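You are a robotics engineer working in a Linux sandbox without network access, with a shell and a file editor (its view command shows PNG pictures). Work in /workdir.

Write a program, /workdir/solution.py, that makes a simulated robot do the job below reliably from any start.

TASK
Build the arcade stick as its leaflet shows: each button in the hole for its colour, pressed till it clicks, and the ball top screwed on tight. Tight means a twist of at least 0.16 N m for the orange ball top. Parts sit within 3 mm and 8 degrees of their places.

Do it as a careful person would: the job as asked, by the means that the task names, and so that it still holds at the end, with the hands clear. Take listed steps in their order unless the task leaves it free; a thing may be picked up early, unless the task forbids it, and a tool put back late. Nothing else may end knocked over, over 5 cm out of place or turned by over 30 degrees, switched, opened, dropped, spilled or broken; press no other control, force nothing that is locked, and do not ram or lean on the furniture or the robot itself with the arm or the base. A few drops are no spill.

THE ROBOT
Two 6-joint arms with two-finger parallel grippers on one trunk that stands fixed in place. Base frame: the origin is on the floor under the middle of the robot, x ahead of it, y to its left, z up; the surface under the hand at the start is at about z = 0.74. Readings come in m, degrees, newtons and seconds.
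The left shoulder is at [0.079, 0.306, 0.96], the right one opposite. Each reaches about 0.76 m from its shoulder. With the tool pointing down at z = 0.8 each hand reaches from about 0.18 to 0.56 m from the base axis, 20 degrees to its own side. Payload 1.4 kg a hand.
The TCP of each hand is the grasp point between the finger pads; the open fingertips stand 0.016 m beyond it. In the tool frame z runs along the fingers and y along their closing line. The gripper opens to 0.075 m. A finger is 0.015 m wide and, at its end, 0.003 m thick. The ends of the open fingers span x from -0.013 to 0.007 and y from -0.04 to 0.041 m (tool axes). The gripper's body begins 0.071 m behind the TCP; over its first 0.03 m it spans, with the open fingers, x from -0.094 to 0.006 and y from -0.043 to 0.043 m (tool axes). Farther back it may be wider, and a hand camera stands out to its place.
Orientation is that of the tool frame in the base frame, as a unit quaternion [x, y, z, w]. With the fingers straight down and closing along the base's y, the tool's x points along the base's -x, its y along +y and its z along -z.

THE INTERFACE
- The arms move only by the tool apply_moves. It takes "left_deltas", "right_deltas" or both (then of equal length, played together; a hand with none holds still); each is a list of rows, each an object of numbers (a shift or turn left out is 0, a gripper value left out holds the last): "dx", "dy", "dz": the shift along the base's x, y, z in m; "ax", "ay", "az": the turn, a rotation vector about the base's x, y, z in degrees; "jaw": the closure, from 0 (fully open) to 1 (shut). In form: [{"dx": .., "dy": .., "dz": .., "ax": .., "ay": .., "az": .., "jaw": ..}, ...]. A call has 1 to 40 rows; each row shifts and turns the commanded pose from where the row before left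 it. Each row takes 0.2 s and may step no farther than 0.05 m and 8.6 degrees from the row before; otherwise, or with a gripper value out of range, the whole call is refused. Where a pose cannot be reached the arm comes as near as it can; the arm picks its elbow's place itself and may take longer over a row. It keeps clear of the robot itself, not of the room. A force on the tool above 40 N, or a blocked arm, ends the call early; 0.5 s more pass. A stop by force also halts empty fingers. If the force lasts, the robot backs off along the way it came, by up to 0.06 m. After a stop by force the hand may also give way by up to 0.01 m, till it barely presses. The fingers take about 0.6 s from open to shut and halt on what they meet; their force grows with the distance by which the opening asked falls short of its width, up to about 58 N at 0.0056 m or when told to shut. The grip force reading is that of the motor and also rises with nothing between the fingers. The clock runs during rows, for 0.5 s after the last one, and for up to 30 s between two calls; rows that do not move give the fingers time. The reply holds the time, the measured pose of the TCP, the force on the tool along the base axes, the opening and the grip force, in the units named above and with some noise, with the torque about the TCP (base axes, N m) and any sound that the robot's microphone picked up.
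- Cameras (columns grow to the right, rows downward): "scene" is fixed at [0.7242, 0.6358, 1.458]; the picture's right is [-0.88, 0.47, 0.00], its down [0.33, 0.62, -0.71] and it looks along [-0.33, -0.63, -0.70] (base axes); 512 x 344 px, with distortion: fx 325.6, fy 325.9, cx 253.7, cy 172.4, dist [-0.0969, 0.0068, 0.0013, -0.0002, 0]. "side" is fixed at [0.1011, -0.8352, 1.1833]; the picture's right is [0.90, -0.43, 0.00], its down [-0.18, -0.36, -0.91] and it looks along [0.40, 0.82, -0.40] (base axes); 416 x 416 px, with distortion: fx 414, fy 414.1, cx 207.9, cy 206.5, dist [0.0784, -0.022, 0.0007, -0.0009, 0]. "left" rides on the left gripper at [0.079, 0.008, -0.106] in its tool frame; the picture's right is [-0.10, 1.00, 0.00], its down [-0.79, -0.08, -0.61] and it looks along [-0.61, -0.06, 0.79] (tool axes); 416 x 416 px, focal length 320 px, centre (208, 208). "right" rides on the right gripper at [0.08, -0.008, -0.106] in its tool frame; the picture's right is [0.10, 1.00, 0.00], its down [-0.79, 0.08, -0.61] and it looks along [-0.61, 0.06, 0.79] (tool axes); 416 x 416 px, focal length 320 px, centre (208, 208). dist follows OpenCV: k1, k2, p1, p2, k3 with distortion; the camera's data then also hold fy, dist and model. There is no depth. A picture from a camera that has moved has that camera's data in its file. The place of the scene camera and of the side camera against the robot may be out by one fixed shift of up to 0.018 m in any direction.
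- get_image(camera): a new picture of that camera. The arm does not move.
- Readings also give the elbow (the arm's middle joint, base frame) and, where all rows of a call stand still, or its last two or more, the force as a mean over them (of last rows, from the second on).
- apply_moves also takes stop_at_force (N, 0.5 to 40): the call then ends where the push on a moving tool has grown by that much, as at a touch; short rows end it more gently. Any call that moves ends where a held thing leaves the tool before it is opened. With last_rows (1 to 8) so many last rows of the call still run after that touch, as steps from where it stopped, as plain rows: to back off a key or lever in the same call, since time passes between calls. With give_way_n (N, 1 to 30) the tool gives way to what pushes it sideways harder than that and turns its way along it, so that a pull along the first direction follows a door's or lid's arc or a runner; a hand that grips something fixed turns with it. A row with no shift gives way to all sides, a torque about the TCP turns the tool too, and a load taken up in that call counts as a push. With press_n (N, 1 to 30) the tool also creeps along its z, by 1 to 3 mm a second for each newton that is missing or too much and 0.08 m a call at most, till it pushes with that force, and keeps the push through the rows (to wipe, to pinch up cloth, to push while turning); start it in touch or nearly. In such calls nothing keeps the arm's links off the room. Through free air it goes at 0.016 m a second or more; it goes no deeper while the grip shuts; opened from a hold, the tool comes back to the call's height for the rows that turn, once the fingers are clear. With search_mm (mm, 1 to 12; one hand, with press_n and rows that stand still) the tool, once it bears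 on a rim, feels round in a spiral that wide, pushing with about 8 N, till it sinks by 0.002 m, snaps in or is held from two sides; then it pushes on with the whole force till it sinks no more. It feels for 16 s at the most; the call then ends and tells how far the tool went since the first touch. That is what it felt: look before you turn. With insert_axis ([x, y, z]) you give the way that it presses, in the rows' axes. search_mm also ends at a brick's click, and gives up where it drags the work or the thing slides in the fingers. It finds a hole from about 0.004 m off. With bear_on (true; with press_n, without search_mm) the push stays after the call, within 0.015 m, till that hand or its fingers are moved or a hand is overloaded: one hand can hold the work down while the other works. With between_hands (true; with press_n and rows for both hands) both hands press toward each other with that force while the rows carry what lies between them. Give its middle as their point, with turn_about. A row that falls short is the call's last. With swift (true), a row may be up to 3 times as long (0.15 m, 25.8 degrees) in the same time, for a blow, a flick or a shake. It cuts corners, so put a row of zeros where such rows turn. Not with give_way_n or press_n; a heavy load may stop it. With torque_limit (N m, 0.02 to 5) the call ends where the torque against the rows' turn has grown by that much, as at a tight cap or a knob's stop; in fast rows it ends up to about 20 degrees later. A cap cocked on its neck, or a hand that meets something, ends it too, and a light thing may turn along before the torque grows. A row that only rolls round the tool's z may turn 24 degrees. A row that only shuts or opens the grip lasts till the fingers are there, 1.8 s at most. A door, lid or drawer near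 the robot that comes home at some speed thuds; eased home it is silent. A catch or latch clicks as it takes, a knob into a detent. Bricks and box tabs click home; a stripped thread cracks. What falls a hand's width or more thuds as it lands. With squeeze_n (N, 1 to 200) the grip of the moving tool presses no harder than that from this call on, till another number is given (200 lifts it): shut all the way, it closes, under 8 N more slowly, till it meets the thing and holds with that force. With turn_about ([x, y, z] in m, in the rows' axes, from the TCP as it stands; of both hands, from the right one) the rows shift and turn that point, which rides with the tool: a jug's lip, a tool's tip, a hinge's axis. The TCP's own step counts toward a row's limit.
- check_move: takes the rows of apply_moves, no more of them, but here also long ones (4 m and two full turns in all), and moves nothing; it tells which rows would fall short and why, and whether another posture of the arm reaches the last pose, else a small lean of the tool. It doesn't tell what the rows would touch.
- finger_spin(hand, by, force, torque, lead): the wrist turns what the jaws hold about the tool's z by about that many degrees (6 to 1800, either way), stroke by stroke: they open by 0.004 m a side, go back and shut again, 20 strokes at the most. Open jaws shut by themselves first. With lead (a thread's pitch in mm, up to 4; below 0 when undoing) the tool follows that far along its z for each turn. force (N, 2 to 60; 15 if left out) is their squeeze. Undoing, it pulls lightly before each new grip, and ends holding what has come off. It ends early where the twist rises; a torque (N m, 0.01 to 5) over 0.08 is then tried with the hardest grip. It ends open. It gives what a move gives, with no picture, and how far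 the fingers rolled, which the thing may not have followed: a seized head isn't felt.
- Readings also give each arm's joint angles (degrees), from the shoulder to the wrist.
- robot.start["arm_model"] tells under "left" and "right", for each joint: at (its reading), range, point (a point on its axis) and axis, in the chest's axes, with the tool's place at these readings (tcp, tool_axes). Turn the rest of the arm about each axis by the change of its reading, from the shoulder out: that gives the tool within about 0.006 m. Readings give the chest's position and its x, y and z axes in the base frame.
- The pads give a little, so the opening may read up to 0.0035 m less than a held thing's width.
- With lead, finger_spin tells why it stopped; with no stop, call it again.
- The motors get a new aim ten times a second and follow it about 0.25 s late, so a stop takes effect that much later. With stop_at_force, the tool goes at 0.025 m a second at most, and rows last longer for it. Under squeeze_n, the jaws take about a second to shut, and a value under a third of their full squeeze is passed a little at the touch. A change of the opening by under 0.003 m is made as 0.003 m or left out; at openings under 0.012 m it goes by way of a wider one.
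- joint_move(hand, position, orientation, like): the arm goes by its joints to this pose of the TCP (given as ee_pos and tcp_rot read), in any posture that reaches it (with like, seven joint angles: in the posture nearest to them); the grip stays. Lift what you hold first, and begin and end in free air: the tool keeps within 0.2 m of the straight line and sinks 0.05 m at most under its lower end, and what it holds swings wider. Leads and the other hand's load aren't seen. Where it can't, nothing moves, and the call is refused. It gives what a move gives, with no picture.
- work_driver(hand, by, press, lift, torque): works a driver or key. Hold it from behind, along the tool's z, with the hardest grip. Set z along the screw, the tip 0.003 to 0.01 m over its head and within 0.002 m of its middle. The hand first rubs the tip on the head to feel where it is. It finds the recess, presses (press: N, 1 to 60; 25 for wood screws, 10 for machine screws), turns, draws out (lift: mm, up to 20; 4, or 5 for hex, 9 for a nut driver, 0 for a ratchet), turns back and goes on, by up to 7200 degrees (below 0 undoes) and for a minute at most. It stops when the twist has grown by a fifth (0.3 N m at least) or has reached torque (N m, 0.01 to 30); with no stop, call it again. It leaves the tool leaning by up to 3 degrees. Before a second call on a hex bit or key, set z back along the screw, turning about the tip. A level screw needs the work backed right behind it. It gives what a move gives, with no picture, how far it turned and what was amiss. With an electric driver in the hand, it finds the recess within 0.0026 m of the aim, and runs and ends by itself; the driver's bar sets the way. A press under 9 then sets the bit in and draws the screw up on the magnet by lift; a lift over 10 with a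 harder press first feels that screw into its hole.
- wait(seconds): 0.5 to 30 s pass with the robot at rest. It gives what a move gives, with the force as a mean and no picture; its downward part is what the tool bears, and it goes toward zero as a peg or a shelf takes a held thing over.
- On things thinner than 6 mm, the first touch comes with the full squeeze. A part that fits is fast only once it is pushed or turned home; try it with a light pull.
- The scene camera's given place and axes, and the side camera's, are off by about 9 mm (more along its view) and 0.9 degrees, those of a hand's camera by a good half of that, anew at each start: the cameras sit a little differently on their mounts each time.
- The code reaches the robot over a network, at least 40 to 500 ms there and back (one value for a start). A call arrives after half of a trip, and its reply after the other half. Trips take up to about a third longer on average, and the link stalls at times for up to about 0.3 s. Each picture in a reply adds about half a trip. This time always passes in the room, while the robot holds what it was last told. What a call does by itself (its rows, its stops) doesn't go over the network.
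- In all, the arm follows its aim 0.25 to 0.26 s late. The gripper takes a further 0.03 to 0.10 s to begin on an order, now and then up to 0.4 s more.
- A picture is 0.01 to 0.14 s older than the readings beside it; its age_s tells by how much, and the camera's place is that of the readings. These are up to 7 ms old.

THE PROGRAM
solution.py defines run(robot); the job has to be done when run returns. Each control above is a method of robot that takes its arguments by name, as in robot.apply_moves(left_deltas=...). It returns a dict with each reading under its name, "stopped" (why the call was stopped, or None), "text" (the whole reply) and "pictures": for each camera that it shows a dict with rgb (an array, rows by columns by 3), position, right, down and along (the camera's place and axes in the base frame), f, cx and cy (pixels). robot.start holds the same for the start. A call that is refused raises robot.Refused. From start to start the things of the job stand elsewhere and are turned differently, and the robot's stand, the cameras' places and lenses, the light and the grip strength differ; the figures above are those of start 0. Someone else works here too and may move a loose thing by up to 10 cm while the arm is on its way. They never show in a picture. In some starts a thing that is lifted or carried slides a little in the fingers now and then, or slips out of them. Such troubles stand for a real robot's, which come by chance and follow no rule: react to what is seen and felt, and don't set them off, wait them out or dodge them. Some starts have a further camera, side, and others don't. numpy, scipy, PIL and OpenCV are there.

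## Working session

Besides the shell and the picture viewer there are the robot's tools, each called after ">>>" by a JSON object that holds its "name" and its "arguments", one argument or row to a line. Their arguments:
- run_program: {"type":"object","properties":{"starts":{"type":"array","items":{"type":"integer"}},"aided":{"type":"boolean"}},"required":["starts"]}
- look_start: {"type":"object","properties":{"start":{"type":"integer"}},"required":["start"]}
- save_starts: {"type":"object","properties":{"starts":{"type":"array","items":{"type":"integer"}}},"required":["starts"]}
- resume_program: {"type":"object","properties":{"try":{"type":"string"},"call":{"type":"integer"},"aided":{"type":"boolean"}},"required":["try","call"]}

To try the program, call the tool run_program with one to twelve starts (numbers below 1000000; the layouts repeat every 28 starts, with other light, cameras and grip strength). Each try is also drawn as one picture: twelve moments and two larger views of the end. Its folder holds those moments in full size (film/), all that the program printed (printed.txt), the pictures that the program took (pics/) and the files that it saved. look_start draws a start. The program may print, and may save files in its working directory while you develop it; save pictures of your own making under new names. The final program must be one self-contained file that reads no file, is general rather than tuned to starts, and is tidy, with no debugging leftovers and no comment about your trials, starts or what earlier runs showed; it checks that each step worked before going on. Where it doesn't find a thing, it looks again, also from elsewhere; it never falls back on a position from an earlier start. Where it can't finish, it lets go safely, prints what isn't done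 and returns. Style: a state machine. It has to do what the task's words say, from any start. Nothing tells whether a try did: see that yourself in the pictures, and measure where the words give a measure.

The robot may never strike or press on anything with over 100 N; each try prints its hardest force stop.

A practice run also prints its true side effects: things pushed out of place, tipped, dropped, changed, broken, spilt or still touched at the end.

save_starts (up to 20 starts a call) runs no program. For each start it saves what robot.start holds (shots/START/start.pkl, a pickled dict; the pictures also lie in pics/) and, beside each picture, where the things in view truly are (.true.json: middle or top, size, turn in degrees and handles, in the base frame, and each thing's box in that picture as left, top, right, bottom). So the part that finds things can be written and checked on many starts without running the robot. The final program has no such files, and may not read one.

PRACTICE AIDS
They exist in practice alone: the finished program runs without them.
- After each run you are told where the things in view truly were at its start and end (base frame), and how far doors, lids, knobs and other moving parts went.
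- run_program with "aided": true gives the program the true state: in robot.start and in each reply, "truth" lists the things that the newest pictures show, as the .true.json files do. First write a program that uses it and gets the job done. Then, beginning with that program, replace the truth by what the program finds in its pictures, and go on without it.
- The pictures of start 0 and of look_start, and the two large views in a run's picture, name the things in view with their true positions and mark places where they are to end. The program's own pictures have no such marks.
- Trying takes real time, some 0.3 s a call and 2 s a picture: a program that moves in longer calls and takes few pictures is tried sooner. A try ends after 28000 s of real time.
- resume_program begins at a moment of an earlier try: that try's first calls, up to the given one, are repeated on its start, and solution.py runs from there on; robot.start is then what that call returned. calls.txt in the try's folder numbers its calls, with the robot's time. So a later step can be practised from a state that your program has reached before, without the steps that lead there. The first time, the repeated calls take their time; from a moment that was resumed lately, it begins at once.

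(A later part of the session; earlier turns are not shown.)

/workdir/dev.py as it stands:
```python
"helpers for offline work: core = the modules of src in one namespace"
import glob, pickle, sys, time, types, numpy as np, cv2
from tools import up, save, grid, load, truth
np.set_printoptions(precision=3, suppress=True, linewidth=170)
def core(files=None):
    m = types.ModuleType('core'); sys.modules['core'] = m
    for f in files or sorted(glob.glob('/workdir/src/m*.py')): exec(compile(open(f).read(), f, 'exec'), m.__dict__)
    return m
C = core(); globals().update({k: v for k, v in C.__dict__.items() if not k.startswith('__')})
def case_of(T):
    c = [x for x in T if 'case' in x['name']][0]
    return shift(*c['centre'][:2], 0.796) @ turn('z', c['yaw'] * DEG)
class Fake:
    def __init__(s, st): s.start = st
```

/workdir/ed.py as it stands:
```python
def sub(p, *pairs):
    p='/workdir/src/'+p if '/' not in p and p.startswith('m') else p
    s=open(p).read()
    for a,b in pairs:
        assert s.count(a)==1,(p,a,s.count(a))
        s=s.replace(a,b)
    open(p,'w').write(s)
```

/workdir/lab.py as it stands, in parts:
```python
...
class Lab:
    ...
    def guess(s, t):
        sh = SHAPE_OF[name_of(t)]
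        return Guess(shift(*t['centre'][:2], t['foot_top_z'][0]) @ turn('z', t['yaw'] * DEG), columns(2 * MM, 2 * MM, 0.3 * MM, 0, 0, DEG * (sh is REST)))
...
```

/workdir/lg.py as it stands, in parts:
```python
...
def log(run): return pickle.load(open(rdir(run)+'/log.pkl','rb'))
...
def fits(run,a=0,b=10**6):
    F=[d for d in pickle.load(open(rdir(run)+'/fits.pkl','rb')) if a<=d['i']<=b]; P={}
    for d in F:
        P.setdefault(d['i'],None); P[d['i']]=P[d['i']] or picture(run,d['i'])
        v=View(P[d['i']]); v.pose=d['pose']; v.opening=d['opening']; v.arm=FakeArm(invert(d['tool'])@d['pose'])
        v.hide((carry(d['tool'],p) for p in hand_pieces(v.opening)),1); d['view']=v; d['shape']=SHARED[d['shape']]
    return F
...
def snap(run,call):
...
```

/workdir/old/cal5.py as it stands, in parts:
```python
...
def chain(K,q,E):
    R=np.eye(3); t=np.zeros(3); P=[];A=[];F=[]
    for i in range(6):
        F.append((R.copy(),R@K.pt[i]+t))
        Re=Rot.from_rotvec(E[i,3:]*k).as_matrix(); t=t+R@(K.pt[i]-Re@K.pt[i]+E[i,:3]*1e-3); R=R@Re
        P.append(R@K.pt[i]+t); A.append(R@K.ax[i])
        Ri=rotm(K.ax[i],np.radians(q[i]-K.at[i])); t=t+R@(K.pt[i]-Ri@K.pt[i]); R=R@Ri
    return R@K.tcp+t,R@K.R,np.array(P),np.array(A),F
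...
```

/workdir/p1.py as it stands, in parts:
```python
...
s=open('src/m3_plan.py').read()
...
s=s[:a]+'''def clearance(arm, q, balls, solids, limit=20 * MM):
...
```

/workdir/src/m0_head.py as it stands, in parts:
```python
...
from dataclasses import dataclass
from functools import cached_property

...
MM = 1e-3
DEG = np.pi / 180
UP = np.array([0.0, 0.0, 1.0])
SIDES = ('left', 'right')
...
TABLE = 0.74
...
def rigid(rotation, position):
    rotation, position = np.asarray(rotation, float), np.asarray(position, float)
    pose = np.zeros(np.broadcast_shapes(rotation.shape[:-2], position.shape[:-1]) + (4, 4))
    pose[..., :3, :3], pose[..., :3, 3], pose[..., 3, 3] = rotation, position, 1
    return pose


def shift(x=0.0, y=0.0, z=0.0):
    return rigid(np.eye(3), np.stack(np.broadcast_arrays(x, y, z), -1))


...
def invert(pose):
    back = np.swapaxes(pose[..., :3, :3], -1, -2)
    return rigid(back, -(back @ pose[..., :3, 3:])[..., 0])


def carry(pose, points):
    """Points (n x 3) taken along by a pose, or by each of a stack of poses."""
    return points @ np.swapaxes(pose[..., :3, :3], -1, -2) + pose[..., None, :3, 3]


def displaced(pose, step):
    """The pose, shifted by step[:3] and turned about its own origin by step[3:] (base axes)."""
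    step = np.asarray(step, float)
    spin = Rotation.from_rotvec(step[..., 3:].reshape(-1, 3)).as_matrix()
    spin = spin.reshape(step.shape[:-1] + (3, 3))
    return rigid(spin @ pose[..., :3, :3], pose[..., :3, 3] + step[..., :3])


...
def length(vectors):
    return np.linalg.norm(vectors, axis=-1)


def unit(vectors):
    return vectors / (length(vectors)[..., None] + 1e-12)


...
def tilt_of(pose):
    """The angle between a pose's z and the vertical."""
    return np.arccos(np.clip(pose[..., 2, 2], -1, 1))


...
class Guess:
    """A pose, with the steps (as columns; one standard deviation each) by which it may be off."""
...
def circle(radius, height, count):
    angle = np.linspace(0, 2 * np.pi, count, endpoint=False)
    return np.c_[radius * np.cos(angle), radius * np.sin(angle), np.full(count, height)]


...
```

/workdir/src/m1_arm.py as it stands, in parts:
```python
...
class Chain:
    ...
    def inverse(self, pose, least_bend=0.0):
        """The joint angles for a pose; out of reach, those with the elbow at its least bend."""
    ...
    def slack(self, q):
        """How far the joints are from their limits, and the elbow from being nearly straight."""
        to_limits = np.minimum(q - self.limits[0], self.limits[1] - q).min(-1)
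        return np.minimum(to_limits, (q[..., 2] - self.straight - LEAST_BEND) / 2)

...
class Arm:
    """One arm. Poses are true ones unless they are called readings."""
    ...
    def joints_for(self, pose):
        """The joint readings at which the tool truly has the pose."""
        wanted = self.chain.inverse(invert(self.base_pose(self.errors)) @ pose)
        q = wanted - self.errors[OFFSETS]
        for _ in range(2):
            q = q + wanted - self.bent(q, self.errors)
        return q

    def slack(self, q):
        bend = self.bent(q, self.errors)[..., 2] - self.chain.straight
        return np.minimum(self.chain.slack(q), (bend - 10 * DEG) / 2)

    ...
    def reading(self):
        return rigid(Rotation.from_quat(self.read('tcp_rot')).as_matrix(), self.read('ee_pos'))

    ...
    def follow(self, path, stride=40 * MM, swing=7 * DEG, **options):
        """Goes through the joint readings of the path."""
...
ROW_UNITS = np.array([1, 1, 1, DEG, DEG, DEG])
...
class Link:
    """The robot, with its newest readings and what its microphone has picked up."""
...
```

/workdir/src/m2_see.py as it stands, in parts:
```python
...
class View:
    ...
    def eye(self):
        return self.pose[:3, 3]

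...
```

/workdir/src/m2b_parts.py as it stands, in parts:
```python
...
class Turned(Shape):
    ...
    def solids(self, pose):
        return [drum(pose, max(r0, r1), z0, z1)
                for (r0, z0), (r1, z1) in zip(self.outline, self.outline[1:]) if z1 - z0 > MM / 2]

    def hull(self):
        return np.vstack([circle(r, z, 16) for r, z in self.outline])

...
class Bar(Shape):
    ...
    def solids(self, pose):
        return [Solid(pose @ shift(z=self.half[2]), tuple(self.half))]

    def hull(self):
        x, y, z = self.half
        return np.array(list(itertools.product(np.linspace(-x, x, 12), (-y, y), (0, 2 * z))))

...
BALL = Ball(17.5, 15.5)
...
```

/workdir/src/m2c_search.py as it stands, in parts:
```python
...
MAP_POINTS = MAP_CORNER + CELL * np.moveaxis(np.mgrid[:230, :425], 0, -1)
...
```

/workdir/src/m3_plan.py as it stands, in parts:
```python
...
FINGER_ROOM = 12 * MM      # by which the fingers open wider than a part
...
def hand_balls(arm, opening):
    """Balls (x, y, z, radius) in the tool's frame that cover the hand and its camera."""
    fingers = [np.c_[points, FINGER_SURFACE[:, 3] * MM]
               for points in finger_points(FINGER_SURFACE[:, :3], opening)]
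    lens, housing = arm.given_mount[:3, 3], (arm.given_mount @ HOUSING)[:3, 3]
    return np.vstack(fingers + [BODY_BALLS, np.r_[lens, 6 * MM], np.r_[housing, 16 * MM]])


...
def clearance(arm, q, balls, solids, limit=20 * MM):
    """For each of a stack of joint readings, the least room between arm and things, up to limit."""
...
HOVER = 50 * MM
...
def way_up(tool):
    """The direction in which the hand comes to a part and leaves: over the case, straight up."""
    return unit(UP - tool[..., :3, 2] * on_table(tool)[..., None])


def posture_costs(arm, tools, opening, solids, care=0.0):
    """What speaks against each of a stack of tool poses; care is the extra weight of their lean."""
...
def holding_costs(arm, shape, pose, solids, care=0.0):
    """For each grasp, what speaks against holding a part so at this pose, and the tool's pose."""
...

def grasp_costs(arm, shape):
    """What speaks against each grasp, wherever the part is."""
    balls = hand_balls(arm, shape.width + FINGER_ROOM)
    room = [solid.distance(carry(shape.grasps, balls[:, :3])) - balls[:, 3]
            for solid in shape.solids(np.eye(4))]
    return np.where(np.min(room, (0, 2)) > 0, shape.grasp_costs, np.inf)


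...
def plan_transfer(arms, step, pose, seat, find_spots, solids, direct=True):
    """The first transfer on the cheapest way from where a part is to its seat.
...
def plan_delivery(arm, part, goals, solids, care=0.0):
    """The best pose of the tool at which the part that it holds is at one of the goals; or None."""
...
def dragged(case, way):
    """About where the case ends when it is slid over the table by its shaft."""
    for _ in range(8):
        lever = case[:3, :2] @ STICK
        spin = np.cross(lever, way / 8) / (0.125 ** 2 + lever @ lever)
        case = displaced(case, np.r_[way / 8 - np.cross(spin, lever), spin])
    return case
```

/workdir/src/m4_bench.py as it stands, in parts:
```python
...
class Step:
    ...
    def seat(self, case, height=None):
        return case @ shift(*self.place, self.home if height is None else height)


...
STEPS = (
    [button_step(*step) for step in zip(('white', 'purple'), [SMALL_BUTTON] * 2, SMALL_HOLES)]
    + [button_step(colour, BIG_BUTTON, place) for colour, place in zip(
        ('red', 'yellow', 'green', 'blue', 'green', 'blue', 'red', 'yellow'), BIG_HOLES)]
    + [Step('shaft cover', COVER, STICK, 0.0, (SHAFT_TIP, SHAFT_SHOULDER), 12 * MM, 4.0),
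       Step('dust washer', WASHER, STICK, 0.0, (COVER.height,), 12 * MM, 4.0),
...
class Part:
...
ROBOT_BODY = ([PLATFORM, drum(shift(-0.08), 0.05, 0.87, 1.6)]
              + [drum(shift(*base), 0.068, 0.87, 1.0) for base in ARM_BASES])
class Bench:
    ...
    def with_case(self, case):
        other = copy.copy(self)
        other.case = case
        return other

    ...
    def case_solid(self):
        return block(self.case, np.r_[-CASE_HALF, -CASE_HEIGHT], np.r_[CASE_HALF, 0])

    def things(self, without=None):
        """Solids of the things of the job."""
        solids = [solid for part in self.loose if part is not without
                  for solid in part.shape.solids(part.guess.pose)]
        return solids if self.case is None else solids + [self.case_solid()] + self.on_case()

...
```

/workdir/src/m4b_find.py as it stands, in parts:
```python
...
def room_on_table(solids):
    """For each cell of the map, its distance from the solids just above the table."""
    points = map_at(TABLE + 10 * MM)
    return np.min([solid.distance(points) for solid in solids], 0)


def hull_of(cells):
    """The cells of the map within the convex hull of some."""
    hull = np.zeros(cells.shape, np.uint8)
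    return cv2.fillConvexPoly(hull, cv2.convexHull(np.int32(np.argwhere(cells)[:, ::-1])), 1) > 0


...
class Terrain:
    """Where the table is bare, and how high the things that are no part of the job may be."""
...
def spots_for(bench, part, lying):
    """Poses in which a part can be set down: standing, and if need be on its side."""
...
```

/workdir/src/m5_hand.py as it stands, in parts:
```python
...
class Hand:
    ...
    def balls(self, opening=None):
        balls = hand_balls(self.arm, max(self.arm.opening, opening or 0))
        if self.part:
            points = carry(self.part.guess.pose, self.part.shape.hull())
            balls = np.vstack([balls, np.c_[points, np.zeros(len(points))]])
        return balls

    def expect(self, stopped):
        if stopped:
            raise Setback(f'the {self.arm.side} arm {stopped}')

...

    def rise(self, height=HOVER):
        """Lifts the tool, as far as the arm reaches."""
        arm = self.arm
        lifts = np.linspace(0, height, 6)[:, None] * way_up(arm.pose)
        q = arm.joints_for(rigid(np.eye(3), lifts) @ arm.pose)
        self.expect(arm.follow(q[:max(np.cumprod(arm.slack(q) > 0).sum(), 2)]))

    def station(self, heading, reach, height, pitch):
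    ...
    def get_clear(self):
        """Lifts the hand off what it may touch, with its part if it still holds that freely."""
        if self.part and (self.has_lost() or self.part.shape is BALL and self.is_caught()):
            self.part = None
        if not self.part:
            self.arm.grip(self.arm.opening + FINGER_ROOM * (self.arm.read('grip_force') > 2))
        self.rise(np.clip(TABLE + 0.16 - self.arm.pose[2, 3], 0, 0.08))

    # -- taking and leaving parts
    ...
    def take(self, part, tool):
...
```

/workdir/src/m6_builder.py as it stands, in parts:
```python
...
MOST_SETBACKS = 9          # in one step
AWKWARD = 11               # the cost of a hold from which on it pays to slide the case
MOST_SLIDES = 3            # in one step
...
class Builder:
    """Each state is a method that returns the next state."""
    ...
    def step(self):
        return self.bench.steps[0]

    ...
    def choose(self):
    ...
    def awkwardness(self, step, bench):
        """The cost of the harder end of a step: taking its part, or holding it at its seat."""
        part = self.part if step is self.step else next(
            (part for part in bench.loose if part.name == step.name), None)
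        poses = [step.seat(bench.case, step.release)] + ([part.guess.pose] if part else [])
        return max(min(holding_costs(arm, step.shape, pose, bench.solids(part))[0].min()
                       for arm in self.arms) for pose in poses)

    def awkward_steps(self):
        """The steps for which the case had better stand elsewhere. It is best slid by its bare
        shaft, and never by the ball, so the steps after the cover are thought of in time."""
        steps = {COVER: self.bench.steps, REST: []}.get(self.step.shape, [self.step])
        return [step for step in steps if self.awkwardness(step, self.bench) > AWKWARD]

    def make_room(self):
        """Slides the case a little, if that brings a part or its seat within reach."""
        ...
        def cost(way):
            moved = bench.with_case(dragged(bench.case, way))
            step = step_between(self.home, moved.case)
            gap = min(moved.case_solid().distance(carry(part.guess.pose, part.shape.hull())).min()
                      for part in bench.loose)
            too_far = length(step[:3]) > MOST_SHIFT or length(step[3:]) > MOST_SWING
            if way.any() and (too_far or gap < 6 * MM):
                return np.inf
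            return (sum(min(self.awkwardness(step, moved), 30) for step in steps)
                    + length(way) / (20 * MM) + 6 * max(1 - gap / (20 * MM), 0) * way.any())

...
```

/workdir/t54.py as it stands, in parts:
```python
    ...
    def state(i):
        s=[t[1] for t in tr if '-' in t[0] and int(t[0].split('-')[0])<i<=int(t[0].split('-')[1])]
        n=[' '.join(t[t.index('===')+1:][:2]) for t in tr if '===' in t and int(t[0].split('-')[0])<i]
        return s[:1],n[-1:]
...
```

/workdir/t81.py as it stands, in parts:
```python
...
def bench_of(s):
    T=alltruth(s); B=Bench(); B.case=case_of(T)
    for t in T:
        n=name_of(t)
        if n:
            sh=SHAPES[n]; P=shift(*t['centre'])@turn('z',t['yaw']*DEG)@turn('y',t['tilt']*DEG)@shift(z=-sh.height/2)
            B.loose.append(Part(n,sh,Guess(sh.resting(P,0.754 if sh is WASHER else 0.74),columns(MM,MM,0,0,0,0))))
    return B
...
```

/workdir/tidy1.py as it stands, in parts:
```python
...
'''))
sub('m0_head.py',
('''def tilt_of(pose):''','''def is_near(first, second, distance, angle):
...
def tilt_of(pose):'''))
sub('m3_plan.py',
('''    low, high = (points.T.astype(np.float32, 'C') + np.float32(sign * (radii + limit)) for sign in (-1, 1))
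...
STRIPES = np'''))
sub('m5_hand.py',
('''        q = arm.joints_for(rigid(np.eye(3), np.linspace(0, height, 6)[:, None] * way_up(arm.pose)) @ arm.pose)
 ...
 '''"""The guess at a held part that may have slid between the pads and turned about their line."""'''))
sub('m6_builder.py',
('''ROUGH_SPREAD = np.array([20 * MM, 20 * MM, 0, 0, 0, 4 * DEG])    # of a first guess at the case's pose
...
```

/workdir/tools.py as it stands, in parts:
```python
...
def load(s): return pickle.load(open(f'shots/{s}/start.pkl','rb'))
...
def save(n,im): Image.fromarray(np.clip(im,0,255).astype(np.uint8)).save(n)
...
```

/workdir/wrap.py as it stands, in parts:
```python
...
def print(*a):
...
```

```bash
cd /workdir && cat > t93.py <<'EOF'
from t81 import *
def room_of(arm,t,shape,S):
    q=arm.joints_for(np.array([shift(*way_up(t)*h)@t for h in (0,0.02,0.05)]))
    return clearance(arm,q,hand_balls(arm,shape.width+FINGER_ROOM),S,12*MM).min()*1e3
class Flat:
    def __init__(s,B):
        s.bare=(MAP_POINTS[...,0]>0.1)&(MAP_POINTS[...,0]<0.68)&(abs(MAP_POINTS[...,1])<0.6); s.firm=hull_of(room_on_table(B.things())<0.018); s.bounds=np.full((2,3),-5.)
    def distance(s,p): return np.ones(p.shape[:-1])
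    is_bare=Terrain.is_bare
def one(s):
    link=Link(Fake(load(s))); arms=[Arm(link,h) for h in SIDES]; B=bench_of(s); out=[]; B.terrain=Flat(B)
    for st in STEPS:
        part=min((p for p in B.loose if p.name==st.name),key=lambda p:length(p.place-st.seat(B.case)[:3,3])); S=B.solids(part); tilt=tilt_of(part.guess.pose)
        T=plan_transfer(arms,st,part.guess.pose,st.seat(B.case,st.release),lambda:spots_for(B,part,tilt>45*DEG),S,direct=part.shape is not BALL or tilt<DEG)
        r2=np.nan
        if T.cost<np.inf and T.spot is None:
            held=Part(part.name,part.shape,Guess(invert(T.take)@part.guess.pose,None)); d=plan_delivery(T.arm,held,st.seat(B.case,st.release),S,st.care)
            if d is not None: r2=room_of(T.arm,d,st.shape,S)
        out.append([T.cost,posture_costs(T.arm,T.take[None],st.shape.width+FINGER_ROOM,S)[0],room_of(T.arm,T.take,st.shape,S),r2,T.spot is not None])
        B.loose.remove(part); B.fitted.append(st)
    return np.array(out)
if __name__=='__main__':
    R=np.array(Pool(2).map(one,range(28))); np.save(sys.argv[1],R)
    for k,st in enumerate(STEPS):
        ok=np.isfinite(R[:,k,0]); print('%-14s'%st.name,'take cost',np.sort(R[ok,k,1])[-3:].round(1),'take room',np.sort(R[ok,k,2])[[0,1,2,13]].round(1),'seat room',np.sort(R[ok,k,3])[[0,1,2,8]].round(1),'spots',R[:,k,4].sum(),'inf',np.flatnonzero(~ok))
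EOF
export OMP_NUM_THREADS=1; time python3 t93.py v/d0.npy
```

```text
white button   take cost [1.  1.1 1.3] take room [11. 12. 12. 12.] seat room [5.1 5.3 5.3 5.5] spots 0.0 inf []
purple button  take cost [1.  2.6 4.1] take room [ 7.4  8.2  9.8 12. ] seat room [4.5 5.5 5.5 5.5] spots 1.0 inf [24]
red button     take cost [1.  1.1 1.3] take room [ 9.  10.8 11.7 12. ] seat room [4.9 5.  5.3 5.5] spots 0.0 inf []
yellow button  take cost [1.4 6.7 8.7] take room [ 0.8  1.2 11.5 12. ] seat room [3.  3.7 3.7 5.5] spots 0.0 inf []
green button   take cost [1.6 1.7 8.1] take room [ 2.3  8.1 12.  12. ] seat room [3.  4.5 4.9 5.5] spots 0.0 inf []
blue button    take cost [1.4 1.6 1.6] take room [10.6 11.2 11.3 12. ] seat room [3.  3.  3.  5.5] spots 0.0 inf []
green button   take cost [0.8 1.  1. ] take room [ 9.6 12.  12.  12. ] seat room [4.4 5.  5.3 5.5] spots 0.0 inf []
blue button    take cost [1.  1.1 1.6] take room [ 7.2  9.8 10.9 12. ] seat room [3.  3.2 3.7 5.5] spots 0.0 inf []
red button     take cost [1.  1.3 2.8] take room [ 8.2 10.  12.  12. ] seat room [3.2 3.7 3.7 4.9] spots 0.0 inf []
yellow button  take cost [1.6 1.7 1.7] take room [ 6.9  8.8  9.  12. ] seat room [2.1 3.  3.  4.4] spots 4.0 inf []
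shaft cover    take cost [ 2.   4.2 10.7] take room [ 0.1  5.3 10.2 12. ] seat room [8.6 8.6 8.6 8.9] spots 8.0 inf []
dust washer    take cost [3.8 4.8 4.8] take room [4.1 7.7 7.7 9.1] seat room [5.7 5.7 5.8 6.5] spots 0.0 inf []
ball top       take cost [ 4.3  4.9 11.1] take room [1.5 3.7 5.5 7.1] seat room [12. 12. 12. 12.] spots 5.0 inf [ 9 25]
palm rest      take cost [7.1 7.7 8. ] take room [0.4 1.4 1.5 3. ] seat room [1.5 1.5 1.5 3. ] spots 4.0 inf [27]
real	2m8.343s
user	3m54.163s
sys	0m12.453s
```

```bash
cd /workdir && python3 - <<'EOF'
from ed import sub
sub('m6_builder.py',("AWKWARD = 11               # the cost of a hold from which on it pays to slide the case","AWKWARD = 6.5              # the cost of a hold from which on it may pay to slide the case"),
("""                    + length(way) / (20 * MM) + 6 * max(1 - gap / (20 * MM), 0) * way.any())""","""                    + length(way) / (20 * MM) + (2 + 6 * max(1 - gap / (20 * MM), 0)) * way.any())"""))
sub('m5_hand.py',('''    def rise(self, height=HOVER):
        """Lifts the tool, as far as the arm reaches."""
        arm = self.arm
        lifts = np.linspace(0, height, 6)[:, None] * way_up(arm.pose)
        q = arm.joints_for(rigid(np.eye(3), lifts) @ arm.pose)
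        self.expect(arm.follow(q[:max(np.cumprod(arm.slack(q) > 0).sum(), 2)]))
''','''    def way_out(self, height):
        """Joint readings that lift the tool as far as the arm reaches; where the robot's body is
        in the way, they draw it back along the fingers."""
        arm, pose, paths = self.arm, self.arm.pose, []
        for way in (way_up(pose), unit(UP - pose[:3, 2]), -pose[:3, 2]):
            q = arm.joints_for(rigid(np.eye(3), np.linspace(0, height, 6)[:, None] * way) @ pose)
            q = q[:max(np.cumprod(arm.slack(q) > 0).sum(), 2)]
            paths.append((clearance(arm, q[1:], self.balls(), ROBOT_BODY, 0).min(), q))
        return max(paths, key=lambda path: min(path[0], -2 * MM))[1]

    def rise(self, height=HOVER):
        self.expect(self.arm.follow(self.way_out(height)))
'''),("        self.rise(np.clip(TABLE + 0.16 - self.arm.pose[2, 3], 0, 0.08))\n","        self.arm.follow(self.way_out(np.clip(TABLE + 0.16 - self.arm.pose[2, 3], 0, 0.08)))\n"))
EOF
cat > t94.py <<'EOF'
from t93 import *
def one(s):
    b=Builder(Fake(load(s))); B=bench_of(s); B.terrain=Flat(B); b.bench=B; out=[]
    for h in b.hands: h.bench=B; h.park=lambda:None; h.drag=lambda tool,way:out.append('slide %s at %d'%((way[:2]*1e3).round(),b.progress))
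    b.sees_case=lambda p:True
    for st in STEPS:
        b.choose(); t0=time.process_time()
        while b.slides[b.progress]<MOST_SLIDES and (A:=b.awkward_steps()):
            a0=[round(b.awkwardness(x,B),1) for x in A]; b.slides[b.progress]+=1; b.make_room(); out.append('%s %s->%s %.0fs'%([x.name for x in A],a0,[round(b.awkwardness(x,B),1) for x in A],time.process_time()-t0))
        B.loose.remove(b.part); B.fitted.append(st)
    return s,out
if __name__=='__main__':
    for s,out in Pool(2).imap(one,range(28)):
        if out: print(s,*out,sep=' | ')
EOF
export OMP_NUM_THREADS=1; time python3 t94.py | sed 's/np.float64//g'
```

```text
5 | ['palm rest'] [(6.7)]->[(6.7)] 7s
7 | slide [-26. -10.] at 10 | ['ball top'] [(11.1)]->[(2.9)] 10s
9 | slide [-36. -13.] at 10 | ['ball top'] [(inf)]->[(4.2)] 7s
13 | slide [-26. -10.] at 3 | ['yellow button'] [(8.7)]->[(1.6)] 7s
17 | ['palm rest'] [(9.4)]->[(9.4)] 6s
21 | ['yellow button'] [(6.7)]->[(6.7)] 9s
24 | slide [-19. -33.] at 1 | ['purple button'] [(inf)]->[(4.2)] 5s
25 | slide [-36. -13.] at 10 | ['ball top'] [(inf)]->[(4.8)] 9s
27 | slide [-28.   0.] at 10 | ['palm rest'] [(inf)]->[(4.4)] 5s
real	1m18.938s
user	2m29.212s
sys	0m4.787s
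```

```bash
cd /workdir && grep -n "grasp" src/m2b_parts.py | head -30; cat > t95.py <<'EOF'
from lg import *
b=snap('045_start161',168); b.choose(); part=b.part; arm=b.hands[0].arm; B=b.bench; st=b.step
G=grasp_costs(arm,part.shape); print(G.min())
for way in [np.zeros(3)]+list(circle(0.018,0,6))+list(circle(0.028,0,6)):
    M=B.with_case(dragged(B.case,way)); S=M.solids(part)
    c=holding_costs(arm,part.shape,part.guess.pose,S)[0]; s=holding_costs(arm,part.shape,st.seat(M.case,st.release),S,1)[0]
    gap=min(M.case_solid().distance(carry(p.guess.pose,p.shape.hull())).min() for p in B.loose)
    print((way[:2]*1e3).round(),'take %.1f +grasp %.1f +seat %.1f'%(c.min(),(c+G).min(),(c+G+s).min()),'gap %.0f'%(gap*1e3))
EOF
python3 t95.py
```

```text
18:        self.grasps = np.array([
21:        self.grasp_costs = np.repeat([hold[-1] for hold in holds], len(pitches))
0.0
[0. 0.] take 8.1 +grasp 17.1 +seat 18.4 gap 5
[18.  0.] take 8.1 +grasp 17.1 +seat 18.4 gap 22
[ 9. 16.] take 7.6 +grasp 7.6 +seat 13.4 gap 5
[-9. 16.] take 8.1 +grasp 17.1 +seat 18.4 gap -11
[-18.   0.] take 8.1 +grasp 17.1 +seat 18.3 gap -7
[ -9. -16.] take inf +grasp inf +seat inf gap 5
[  9. -16.] take 8.1 +grasp 17.1 +seat 18.4 gap 21
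[28.  0.] take 7.1 +grasp 7.1 +seat 13.0 gap 26
[14. 24.] take 3.8 +grasp 7.1 +seat 11.5 gap 4
[-14.  24.] take 8.1 +grasp 17.1 +seat 18.3 gap -20
[-28.   0.] take inf +grasp inf +seat inf gap -6
[-14. -24.] take inf +grasp inf +seat inf gap 12
[ 14. -24.] take 8.1 +grasp 17.1 +seat 18.4 gap 30
```

```bash
cd /workdir && python3 - <<'EOF'
from ed import sub
sub('m0_head.py',("from functools import cached_property","from functools import cache, cached_property"))
sub('m3_plan.py',("def grasp_costs(arm, shape):","@cache\ndef grasp_costs(arm, shape):"))
sub('m6_builder.py',("AWKWARD = 6.5              # the cost","AWKWARD = 9                # the cost"),
('''        return max(min(holding_costs(arm, step.shape, pose, bench.solids(part))[0].min()
                       for arm in self.arms) for pose in poses)
''','''        return max(min((holding_costs(arm, step.shape, pose, bench.solids(part))[0]
                        + grasp_costs(arm, step.shape)).min() for arm in self.arms)
                   for pose in poses)
'''))
EOF
export OMP_NUM_THREADS=1; time python3 t94.py | sed 's/np.float64//g'; sed -n 1,110p src/m2b_parts.py
```

```text
0 | ['purple button'] [(10.4)]->[(10.4)] 4s
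7 | slide [-36. -13.] at 10 | ['ball top'] [(20.1)]->[(3.9)] 11s
9 | ['green button'] [(10.1)]->[(10.1)] 5s | slide [-36. -13.] at 10 | ['ball top'] [(inf)]->[(8.0)] 7s
13 | slide [-26. -10.] at 3 | ['yellow button'] [(17.7)]->[(3.0)] 7s
17 | ['palm rest'] [(9.6)]->[(9.6)] 6s
19 | ['dust washer'] [(9.3)]->[(9.3)] 17s | ['dust washer'] [(9.3)]->[(9.3)] 18s
21 | slide [26. 10.] at 3 | ['yellow button'] [(15.7)]->[(7.1)] 10s
24 | slide [-19. -33.] at 1 | ['purple button'] [(inf)]->[(7.1)] 5s
25 | slide [-29. -24.] at 10 | ['ball top'] [(inf)]->[(11.8)] 9s | ['ball top'] [(11.8)]->[(11.8)] 16s | ['ball top'] [(11.8)]->[(11.8)] 6s
26 | slide [ -9. -16.] at 10 | ['ball top'] [(11.5)]->[(3.5)] 10s
27 | slide [-38.   0.] at 10 | ['palm rest'] [(inf)]->[(5.1)] 5s


# -- the parts; each has its origin in the middle of its foot, and z up

INNER_WEIGHT = 0.3      # of an edge within a part's outline, which shade may wipe out


class Shape:
    """What the parts' shapes share: how they can be held, and which poses of them look alike."""

    stands, lies = (0.0,), ()      # the tilts at which it rests on an end, and on its side
    leans = ()                     # the yaws and tilts (degrees) at which it may lean on something
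    slants = np.zeros(1)           # by which the pads may be out of level as they take it

    def __init__(self, width, height, grip, holds, pitches, spins, reversible=False):
        """A hold is a place along the part's x, its x and z on the tool (all mm), and a cost."""
        self.width, self.height, self.middle, self.reversible = width, height, grip * UP, reversible
        self.grasps = np.array([
            tool_pose([along * MM, 0, grip], 0, pitch) @ shift(-x * MM, 0, -z * MM)
            for along, x, z, _ in holds for pitch in pitches * DEG])
        self.grasp_costs = np.repeat([hold[-1] for hold in holds], len(pitches))
        self.head = self           # what shows of it once it is fitted
        self.likes = turn('z', np.linspace(0, 2 * np.pi, spins, endpoint=False))
        if reversible:
            self.likes = np.vstack([self.likes, shift(z=height) @ turn('y', np.pi) @ self.likes])

    def resting(self, pose, level):
        """The pose, raised or lowered till the part lies on a level, or one for each point."""
        return shift(z=(level - carry(pose, self.hull())[..., 2]).max(-1)) @ pose

    def lying(self, place, yaw, tilt, level):
        """The pose in which the part lies on a level, with its middle above a place."""
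        middle = shift(*place) @ turn('z', yaw) @ turn('y', tilt)
        return self.resting(middle @ shift(z=-self.height / 2), level)


class Turned(Shape):
    """A part that is round about its z, given by its outline from the foot up (r, z in mm)."""

    faces = (1, 1, 0)              # the axes that span the directions in which pads can lie on it

    def __init__(self, outline, grip, bore=0.0, smooth=()):
        self.outline, self.bore = np.array(outline, float) * MM, bore * MM
        self.radius, height = self.outline.max(0)
        holds = [(0, 0, 9, 0), (0, 0, 12, 2), (0, 0, 14.5, 5), (0, 5, 15, 9)]
        pitches = np.r_[-180:180:5, 52.5, 57, 58.5, 61.5, 63]
        super().__init__(2 * self.radius, height, grip * MM, holds, pitches, 24, bore > 0)
        rims = [circle(r, z, max(int(r * 2.4 / MM), 24))
                for r, z in [*self.outline, (self.bore, 0), (self.bore, height)] if r > MM]
        sharp = np.concatenate([np.full(len(rim), k not in smooth) for k, rim in enumerate(rims)])
        self.rims = np.vstack(rims), unit(np.cross(UP, np.vstack(rims))), sharp

    def solids(self, pose):
        return [drum(pose, max(r0, r1), z0, z1)
                for (r0, z0), (r1, z1) in zip(self.outline, self.outline[1:]) if z1 - z0 > MM / 2]

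    def hull(self):
        return np.vstack([circle(r, z, 16) for r, z in self.outline])

    def blocks(self, points, directions):
        """Whether the part lies in the way from each point along its direction."""
        way = points[:, None] + directions[:, None] * np.geomspace(0.7, 45, 30)[:, None] * MM
        radius, heights = length(way[..., :2]), self.outline[:, 1]
        outer = np.interp(way[..., 2], heights + 1e-9 * np.arange(len(heights)), self.outline[:, 0],
                          left=0, right=0)
        return ((radius < outer - 0.05 * MM) & (radius > self.bore + 0.05 * MM)).any(1)

    def edges(self, eye):
        """Points, tangents and weights of the edges seen from a place in the part's frame."""
        points, tangents, sharp = self.rims
        for (r0, z0), (r1, z1) in zip(self.outline, self.outline[1:]):
            if r0 == r1 and z1 - z0 > 3 * MM and length(eye[:2]) > 1.5 * r0:
                heights = np.linspace(z0 + MM, z1 - MM, int((z1 - z0) / (2 * MM)))
                angles = bearing(eye) + np.array([-1, 1]) * np.arccos(r0 / length(eye[:2]))
                sides = np.array([(r0 * np.cos(a), r0 * np.sin(a), z)
                                  for a in angles for z in heights])
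                points, tangents = np.vstack([points, sides]), np.vstack([tangents, 0 * sides + UP])
                sharp = np.r_[sharp, np.ones(len(sides), bool)]
        toward = unit(eye - points)
        inner = self.blocks(points, -toward)
        seen = ~self.blocks(points, toward) & (sharp | ~inner)
        return points[seen], tangents[seen], np.where(inner, INNER_WEIGHT, 1)[seen]


class Ball(Turned):
    """A ball with a flat round its threaded hole."""

    faces = (1, 1, 1)

    def __init__(self, radius, middle):
        angles = np.r_[np.arcsin(-middle / radius), np.arange(-45, 91, 15) * DEG]
        super().__init__(np.c_[radius * np.cos(angles), middle + radius * np.sin(angles)], middle)

    def edges(self, eye):
        toward = eye - self.middle
        sine = self.radius / length(toward)
        frame = Rotation.align_vectors([toward], [UP])[0].as_matrix()
        limb = circle(self.radius * np.sqrt(1 - sine ** 2), self.radius * sine, 60)
        return limb @ frame.T + self.middle, unit(np.cross(UP, limb)) @ frame.T, np.ones(60)


class Bar(Shape):
    """A block that is held across its y, given by its sizes and the rounding of its top (mm)."""

    faces, slants = (0, 1, 0), np.array([0, -3, 3, -6, 6]) * DEG

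    def __init__(self, sizes, rounding):
        self.half, self.rounding = np.array(sizes) * MM / 2, rounding * MM
        holds = [(along, 0, 12, (along / 30) ** 2) for along in range(-90, 91, 15)]
        super().__init__(*2 * self.half[1:], self.half[2], holds, np.arange(-180, 180, 5), 2)
real	1m56.501s
user	3m42.405s
sys	0m7.684s
```

```bash
cd /workdir; grep -v colour runs/045_start159/trace.txt | cut -c1-220 | grep -n -B6 -A8 SETBACK | head -60
```

```text
33-220-224 press 2s  
34-224-224 choose 0s  === blue button 
35-224-224 plan 0s  right cost 10.5 lean 50 direct
36-224-235 pick 7s 0.69/0.7 0.58/1.1 
37-235-256 bring 24s 0.36/0.9 0.48/2.1 0.53/1.3 0.48/0.6 0.54/1.3 0.54/0.8 
38-256-263 inspect 5s 0.52/0.8 0.50/2.1 0.35/0.7 0.49/2.8 0.42/2.4 0.47/2.1 
39:263-268 press 6s  SETBACK the right arm stopped in row 13 (right hand): the arm was blocked (hand on something outside); the commanded pose is now the measured one
40-268-271 recover 1s  
41-271-274 reassess 1s  
42-274-277 search 2s 0.50/0.5 0.51/2.1 0.56/2.8 0.51/2.5 
43:277-282 press 7s  SETBACK the right arm stopped in row 14 (right hand): the arm was blocked (hand on something outside); the commanded pose is now the measured one
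44-282-285 recover 1s  
45-285-288 reassess 1s  
46-288-295 search 6s 0.52/0.4 0.60/1.3 0.43/0.7 0.52/2.7 0.51/0.8 0.51/1.4 
47-295-303 press 8s  
48-303-303 choose 0s  === green button 
49-303-303 plan 2s  right cost 5.2 lean 20 direct
50-303-314 pick 7s 0.40/0.6 0.35/1.1 0.28/0.7 
51-314-322 bring 5s 0.39/1.1 0.39/0.5 0.39/0.4 
```

```bash
cd /workdir && python3 lg.py calls 045_start159 236 303 | grep -v get_image | cut -c1-210; python3 - <<'EOF'
from lg import *
L=log('045_start159'); last=None
for i in range(235,312):
    for t in L[i][2].get('truth') or []:
        if ('blue' in t['name'] and t['centre'][2]>0.78 and t['centre'][0]>0.66) or 'case' in t['name']:
            k=(t['name'][:4],tuple(t['centre']),t['tilt'],t['yaw'])
            if k not in (last or set()): print(i,k); last=(last or set())|{k}
EOF
```

```text
236 r 40 d [200.7 293.7  40. ]  p [676.3 -57.3 855. ] F [-2.7, -0.6, -1.4] Tz 0.0 w 31.2
237 r 2 d [-1.1 19.6 -2.7]  p [675.8 -38.2 852.5] F [-0.2, -0.8, 0.0] Tz -0.01 w 31.2
238 r 7 d [ -0.6   1.9 -15.3]  p [674.3 -35.9 837.2] F [0.7, -0.1, -0.8] Tz 0.0 w 31.2
240 r 8 d [ -1.4  -0.4 -20. ]  p [675.6 -33.9 825. ] F [0.9, 0.9, 1.7] Tz -0.02 w 31.2
241 r 40 d [-7.2 -4.6 -1.2]  p [671.5 -37.8 825. ] F [-0.2, 0.2, 0.9] Tz -0.02 w 31.2
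242 r 4 d [ 1.4  1.5 -7.8]  p [673.  -36.9 824.5] F [-1.0, -1.3, 3.5] Tz 0.02 w 31.2
243 r 40 d [-4.9 -3.1  1.2]  p [671.3 -37.2 824.9] F [0.3, -0.1, 2.7] Tz -0.02 w 31.2
244 r 4 d [ 1.6  0.9 -7.7]  p [672.2 -37.5 824.5] F [-0.5, 0.0, 5.0] Tz 0.01 w 31.2
245 r 11 d [ 6.3  2.8 49.4]  p [670.  -36.4 848.8] F [-3.1, -1.0, 0.0] Tz 0.05 w 31.2
246 r 4 d [ 2.8  0.2 -9.6]  p [673.1 -36.6 839.4] F [-1.9, -0.4, 0.3] Tz 0.0 w 31.2
248 r 9 d [  0.4  -1.3 -21.7]  p [675.3 -37.4 825.8] F [3.5, 0.6, 0.1] Tz 0.0 w 31.2
249 r 40 d [-9.6 -3.8 -7.7]  p [671.5 -38.6 825.1] F [-1.0, -1.0, 1.6] Tz -0.02 w 31.2
250 r 3 d [ 2.   0.7 -7.4]  p [672.4 -38.1 824.7] F [-1.9, 0.4, 4.9] Tz -0.04 w 31.2
251 r 40 d [-6.6 -2.8 -1.3]  p [671.1 -38.9 824.7] F [-1.1, 0.9, 2.0] Tz -0.01 w 31.2
252 r 3 d [ 2.4  1.  -7. ]  p [671.8 -39.7 824.1] F [-4.0, -1.9, 5.6] Tz -0.01 w 31.2
253 r 3 d [ 1.7  1.8 -6.4]  p [674.4 -37.5 823.5] F [-3.0, -2.0, 5.8] Tz 0.07 w 31.2
254 r 2 d [10.7  3.8 35.8]  p [674.  -35.2 826.4] F [3.0, 1.0, 1.2] Tz 0.03 w 31.2
255 r 1 d [0. 0. 0.] jaw 0.39 p [674.2 -37.1 826.3] F [-0.7, 0.2, 0.2] Tz -0.02 w 46.3
256 r 2 d [-0.9  0.2 12.7]  p [671.6 -38.2 827.9] F [2.6, 1.3, -1.0] Tz 0.01 w 46.3
258 r 18 d [-168.4  -82.5  162.5] jaw 0.00 p [ 506.2 -120.6  997.4] F [3.2, 0.4, 1.1] Tz 0.01 w 74.9
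260 r 20 d [-184.4   31.4   62.2] jaw 0.00 p [ 321.9  -88.2 1059.8] F [1.3, 0.6, 0.3] Tz 0.03 w 74.9
262 r 14 d [ 73.6 -64.2 -32. ] jaw 0.00 p [ 394.3 -152.  1028.2] F [1.1, 0.6, -0.8] Tz -0.01 w 74.9
264 r 28 d [ 279.3  115.7 -183.9] jaw 1.00 p [673.3 -38.6 847.4] F [-3.7, -1.4, 0.7] Tz -0.01 w 0.0
265 r 9 d [  0.2   1.5 -22.4]  p [676.1 -35.5 838. ] F [-2.9, -1.8, 1.3] Tz -0.02 w 0.0
266 r 16 d [-0.2 -1.6  2.4]  p [676.4 -35.4 836.5] F [-1.9, -1.1, 1.0] Tz -0.03 w 0.0
267 r 17 d [-0. -0. -0.]  p [677.2 -37.6 836.7] F [1.1, 0.1, 2.7] Tz 0.03 w 0.0
268 r 23 d [-0.  0. -0.]  p [681.7 -36.5 837.5] F [-3.2, -0.2, 4.3] Tz 0.0 w 0.0 stops so far: 1 stopped in row 13 (right hand): the arm was blocked (hand on something outside)
269 r 1 d [0. 0. 0.]  p [681.8 -36.3 838.6] F [-1.4, -0.5, 3.3] Tz 0.02 w 0.0 stops so far: 1
270 r 1 d [0. 0. 0.] jaw 0.84 p [678.9 -38.5 836.1] F [-0.8, 0.2, 1.3] Tz -0.02 w 12.0 stops so far: 1
271 r 6 d [-2.6 -1.8 63.5]  p [667.2 -44.4 876.8] F [-1.4, -0.4, -0.7] Tz 0.0 w 12.0 stops so far: 1
272 joint_move stops so far: 1
273 r 16 d [-181.3  -48.6   62.8] jaw 0.00 p [487.4 -94.1 937.5] F [3.0, 1.2, 0.6] Tz 0.01 w 74.6 stops so far: 1
276 r 3 d [ 46.4 -43.1  28.8] jaw 0.00 p [ 531.2 -135.5  968.9] F [-1.7, -0.6, -1.2] Tz 0.0 w 74.6 stops so far: 1
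278 r 17 d [ 139.7   93.7 -122.8] jaw 1.00 p [670.7 -41.9 847.9] F [-3.9, -1.4, 0.3] Tz 0.02 w 0.0 stops so far: 1
279 r 9 d [  1.2  -0.5 -22.3]  p [678.1 -40.2 837.3] F [-0.3, 0.0, 1.1] Tz 0.01 w 0.0 stops so far: 1
280 r 16 d [-1.3  0.5  2.3]  p [678.4 -40.  836.5] F [-2.5, -0.3, 0.9] Tz -0.01 w 0.0 stops so far: 1
281 r 17 d [-0. -0. -0.]  p [679.5 -38.9 836.4] F [-0.9, 0.3, 1.3] Tz 0.0 w 0.0 stops so far: 1
282 r 23 d [-0.  0. -0.]  p [684.  -36.2 832. ] F [-3.3, -0.1, 0.9] Tz 0.0 w 0.0 stops so far: 2 stopped in row 14 (right hand): the arm was blocked (hand on something outside)
283 r 1 d [0. 0. 0.]  p [686.2 -36.3 831.1] F [1.4, 1.2, 1.0] Tz 0.0 w 0.0 stops so far: 2
284 r 1 d [0. 0. 0.] jaw 0.84 p [684.4 -37.4 833.4] F [0.4, 0.3, 1.5] Tz 0.01 w 12.0 stops so far: 2
285 r 6 d [ 0.6 -1.  70.1]  p [672.7 -43.4 878.5] F [-1.4, -0.1, -0.7] Tz 0.01 w 12.0 stops so far: 2
286 joint_move stops so far: 2
287 r 19 d [-156.4  -13.7   39. ] jaw 0.00 p [517.6 -58.1 915.3] F [0.9, 0.1, -0.5] Tz 0.04 w 74.9 stops so far: 2
290 r 7 d [ 23.2 -78.8  56. ] jaw 0.00 p [ 538.4 -134.3  971.4] F [-1.5, -1.0, -0.7] Tz 0.01 w 74.9 stops so far: 2
292 r 15 d [-129.3   23.2   41.3] jaw 0.00 p [ 411.3 -111.8 1013.7] F [1.3, -0.1, -0.2] Tz -0.02 w 74.9 stops so far: 2
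294 r 28 d [ 202.4  -36.  -126.7] jaw 0.00 p [ 611.5 -148.3  889.8] F [-4.2, -0.2, 0.0] Tz -0.01 w 74.9 stops so far: 2
296 r 40 d [-375.4 -372.4  110.3]  p [ 239.  -521.8  997.7] F [1.7, 0.2, 0.7] Tz 0.0 w 74.9 stops so far: 2
297 r 4 d [-44.7   8.6   4. ]  p [ 194.  -513.1 1001.6] F [1.2, -1.4, 0.5] Tz 0.01 w 74.9 stops so far: 2
298 l 40 d [ 497.  -254.5 -101.6] jaw 1.00 p [668.4 257.2 902.4] F [2.0, 0.2, -0.4] Tz -0.03 w 0.0 stops so far: 2
299 l 15 d [   7.3 -287.8  -49.7]  p [676.1 -29.6 852.4] F [-3.8, 1.1, 0.6] Tz 0.02 w 0.0 stops so far: 2
300 l 9 d [ -1.2  -2.  -20.9]  p [680.1 -34.4 845.7] F [3.3, -1.2, 0.6] Tz -0.01 w 0.0 stops so far: 2
301 l 16 d [1.2 1.8 0.9]  p [678.5 -27.9 831.7] F [3.7, -1.4, 0.3] Tz 0.0 w 0.0 stops so far: 2
302 l 17 d [-0.  0. -0.]  p [680.  -32.5 840.6] F [-2.1, 0.4, 0.2] Tz 0.01 w 0.0 heard: snap stops so far: 2
303 l 6 d [ 5.1 -0.6 44.1]  p [680.6 -31.6 874.8] F [-1.1, 0.2, -0.8] Tz 0.0 w 0.0 stops so far: 2
235 ('grey', (0.562, -0.046, 0.789), 0, -6.0)
236 ('blue', (0.681, -0.055, 0.843), 0, 67.0)
237 ('blue', (0.681, -0.036, 0.84), 0, 69.0)
238 ('blue', (0.679, -0.034, 0.824), 0, 69.0)
240 ('blue', (0.68, -0.032, 0.812), 4, 69.0)
241 ('blue', (0.675, -0.035, 0.812), 5, 69.0)
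242 ('blue', (0.676, -0.034, 0.812), 5, 69.0)
244 ('blue', (0.675, -0.034, 0.812), 5, 69.0)
245 ('blue', (0.674, -0.035, 0.836), 5, 69.0)
246 ('blue', (0.677, -0.034, 0.827), 5, 69.0)
248 ('blue', (0.678, -0.033, 0.812), 4, 69.0)
249 ('blue', (0.674, -0.035, 0.812), 6, 69.0)
251 ('blue', (0.674, -0.035, 0.813), 6, 69.0)
253 ('blue', (0.677, -0.034, 0.812), 5, 69.0)
254 ('blue', (0.677, -0.033, 0.812), 5, 69.0)
255 ('blue', (0.686, -0.031, 0.805), 32, 84.0)
265 ('blue', (0.686, -0.03, 0.805), 38, 87.0)
266 ('blue', (0.686, -0.03, 0.806), 45, 89.0)
267 ('blue', (0.686, -0.03, 0.806), 43, 89.0)
268 ('blue', (0.688, -0.03, 0.807), 53, 93.0)
269 ('blue', (0.688, -0.03, 0.807), 52, 93.0)
270 ('blue', (0.686, -0.03, 0.806), 48, 90.0)
271 ('blue', (0.685, -0.031, 0.805), 24, 83.0)
280 ('blue', (0.685, -0.031, 0.805), 23, 86.0)
281 ('blue', (0.685, -0.03, 0.805), 24, 86.0)
282 ('blue', (0.685, -0.03, 0.805), 21, 85.0)
283 ('blue', (0.685, -0.03, 0.805), 25, 86.0)
284 ('blue', (0.685, -0.03, 0.805), 23, 87.0)
285 ('blue', (0.684, -0.03, 0.805), 21, 86.0)
301 ('blue', (0.682, -0.033, 0.792), 0, 97.0)
302 ('blue', (0.682, -0.032, 0.791), 0, 97.0)
```

```bash
cd /workdir && cat > t96.py <<'EOF'
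from lg import *
run='045_start159'; b=snap(run,235); L=b.L; arm=b.hands[1].arm; cmd=arm.command
for i in range(236,257):
    n,k,r=L[i]; b.link.state.update(r)
    if n=='apply_moves':
        P=[]
        for row in k['right_deltas']:
            cmd=displaced(cmd,np.array([row[c] for c in ('dx','dy','dz','ax','ay','az')])*ROW_UNITS); P.append(cmd)
        qs=arm.chain.inverse(np.array(P)); q=arm.q
        print(i,len(P),'cmd',(cmd[:3,3]*1e3).round(1),'read',(arm.reading[:3,3]*1e3).round(1),'true',(arm.pose[:3,3]*1e3).round(1),'dq',((qs[-1]-q)/DEG).round(1),'bend cmd %.1f (min %.1f) read %.1f slack %.1f'%((qs[-1,2]-arm.chain.straight)/DEG,(qs[:,2].min()-arm.chain.straight)/DEG,(q[2]-arm.chain.straight)/DEG,arm.slack(q)/DEG))
print((q/DEG).round(), 180-tilt_of(arm.pose)/DEG)
for d in fits(run,236,256): print(d['i'],d['state'],(d['seen'][:3,3]*1e3).round(1),'tilt %.1f'%(tilt_of(d['seen'])/DEG),'%.2f'%d['score'],d['draws'])
print(b.step.seat(b.bench.case,0)[:3,3])
EOF
python3 t96.py; python3 lg.py fits 045_start159 256 263
```

```text
236 40 cmd [676.4 -55.8 852.9] read [676.3 -57.3 855. ] true [678.  -57.7 853.9] dq [-0.1  0.8 -1.3  0.9  0.1  0.2] bend cmd 34.2 (min 34.2) read 35.5 slack 10.7
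237 2 cmd [675.3 -36.2 850.2] read [675.8 -38.2 852.5] true [677.8 -38.5 851.3] dq [-0.2  0.2  0.1 -0.4 -0.   0.1] bend cmd 29.4 (min 29.4) read 29.3 slack 7.6
238 7 cmd [674.7 -34.3 834.9] read [674.3 -35.9 837.2] true [676.4 -36.1 836. ] dq [-0.2  0.4 -0.1 -0.4 -0.1  0.1] bend cmd 31.2 (min 29.6) read 31.3 slack 8.6
240 8 cmd [673.3 -34.7 814.9] read [675.6 -33.9 825. ] true [677.7 -34.1 823.7] dq [-0.   0.9  0.   0.1 -0.  -0. ] bend cmd 16.9 (min 15.5) read 16.8 slack 1.4
241 40 cmd [666.1 -39.3 813.7] read [671.5 -37.8 825. ] true [673.5 -38.  823.8] dq [ 0.   1.1 -0.6  1.4  0.3 -0. ] bend cmd 15.7 (min 13.9) read 16.3 slack 1.1
242 4 cmd [667.5 -37.8 805.9] read [673.  -36.9 824.5] true [675.1 -37.1 823.2] dq [-0.1  0.9  1.4 -0.6  0.2  0.1] bend cmd 16.5 (min 15.7) read 15.1 slack 0.5
243 40 cmd [662.6 -40.9 807.1] read [671.3 -37.2 824.9] true [673.4 -37.4 823.7] dq [0.  0.4 1.7 0.6 0.1 0.1] bend cmd 15.9 (min 14.0) read 14.2 slack 0.1
244 4 cmd [664.2 -40.  799.4] read [672.2 -37.5 824.5] true [674.3 -37.7 823.2] dq [-0.   1.5  1.2 -0.   0.1  0. ] bend cmd 18.4 (min 17.6) read 17.2 slack 1.6
245 11 cmd [670.5 -37.2 848.8] read [670.  -36.4 848.8] true [672.  -36.7 847.6] dq [ 0.1 -0.9  1.9 -1.3  0.1  0. ] bend cmd 14.0 (min 13.9) read 12.1 slack -1.0
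246 4 cmd [673.3 -37.  839.2] read [673.1 -36.6 839.4] true [675.1 -36.9 838.1] dq [ 0.  -0.6  1.5 -1.   0.   0.1] bend cmd 14.1 (min 13.9) read 12.6 slack -0.7
248 9 cmd [673.7 -38.3 817.5] read [675.3 -37.4 825.8] true [677.4 -37.6 824.5] dq [ 0.1  1.2 -1.   0.7  0.2  0. ] bend cmd 16.2 (min 14.0) read 17.2 slack 1.6
249 40 cmd [664.1 -42.1 809.8] read [671.5 -38.6 825.1] true [673.6 -38.8 823.8] dq [ 0.1  1.2 -0.4  1.8  0.1  0.1] bend cmd 14.0 (min 13.9) read 14.4 slack 0.2
250 3 cmd [666.1 -41.4 802.4] read [672.4 -38.1 824.7] true [674.5 -38.3 823.4] dq [ 0.1  2.7 -1.8  1.9  0.2  0.1] bend cmd 14.4 (min 14.0) read 16.2 slack 1.1
251 40 cmd [659.5 -44.2 801.1] read [671.1 -38.9 824.7] true [673.2 -39.1 823.4] dq [-0.   1.1  1.1  1.6 -0.2  0. ] bend cmd 14.0 (min 13.9) read 12.9 slack -0.5
252 3 cmd [661.9 -43.2 794.1] read [671.8 -39.7 824.1] true [673.8 -39.9 822.8] dq [-0.1  1.8  1.5  0.1 -0.1  0. ] bend cmd 15.7 (min 14.7) read 14.2 slack 0.1
253 3 cmd [663.6 -41.4 787.7] read [674.4 -37.5 823.5] true [676.5 -37.7 822.2] dq [-0.   2.   2.3 -0.6  0.1  0.2] bend cmd 16.0 (min 15.6) read 13.7 slack -0.1
254 2 cmd [674.3 -37.6 823.5] read [674.  -35.2 826.4] true [676.1 -35.4 825. ] dq [ 0.1  0.5 -0.5  0.4 -0.3 -0. ] bend cmd 14.0 (min 14.0) read 14.5 slack 0.2
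255 1 cmd [674.3 -37.6 823.5] read [674.2 -37.1 826.3] true [676.3 -37.3 824.9] dq [-0.   0.7 -1.   0.5 -0.3 -0.2] bend cmd 14.0 (min 14.0) read 15.0 slack 0.5
256 2 cmd [673.4 -37.4 836.2] read [671.6 -38.2 827.9] true [673.7 -38.4 826.6] dq [ 0.  -0.5 -0.5  0.2  0.1 -0. ] bend cmd 14.0 (min 14.0) read 14.5 slack 0.3
[-22.  75.  28.  32.  94.  -6.] 44.82931457798318
239 bring [681.5 -33.4 807.9] tilt 0.4 0.36 30
239 bring [686.8 -31.5 806.4] tilt 4.7 0.48 45
239 bring [686.3 -31.8 807.5] tilt 9.1 0.53 90
247 bring [684.  -33.7 809.1] tilt 0.5 0.48 30
247 bring [682.8 -34.  810.2] tilt 3.3 0.54 45
247 bring [682.7 -34.  810.3] tilt 3.6 0.54 90
[ 0.683 -0.034  0.796]
```

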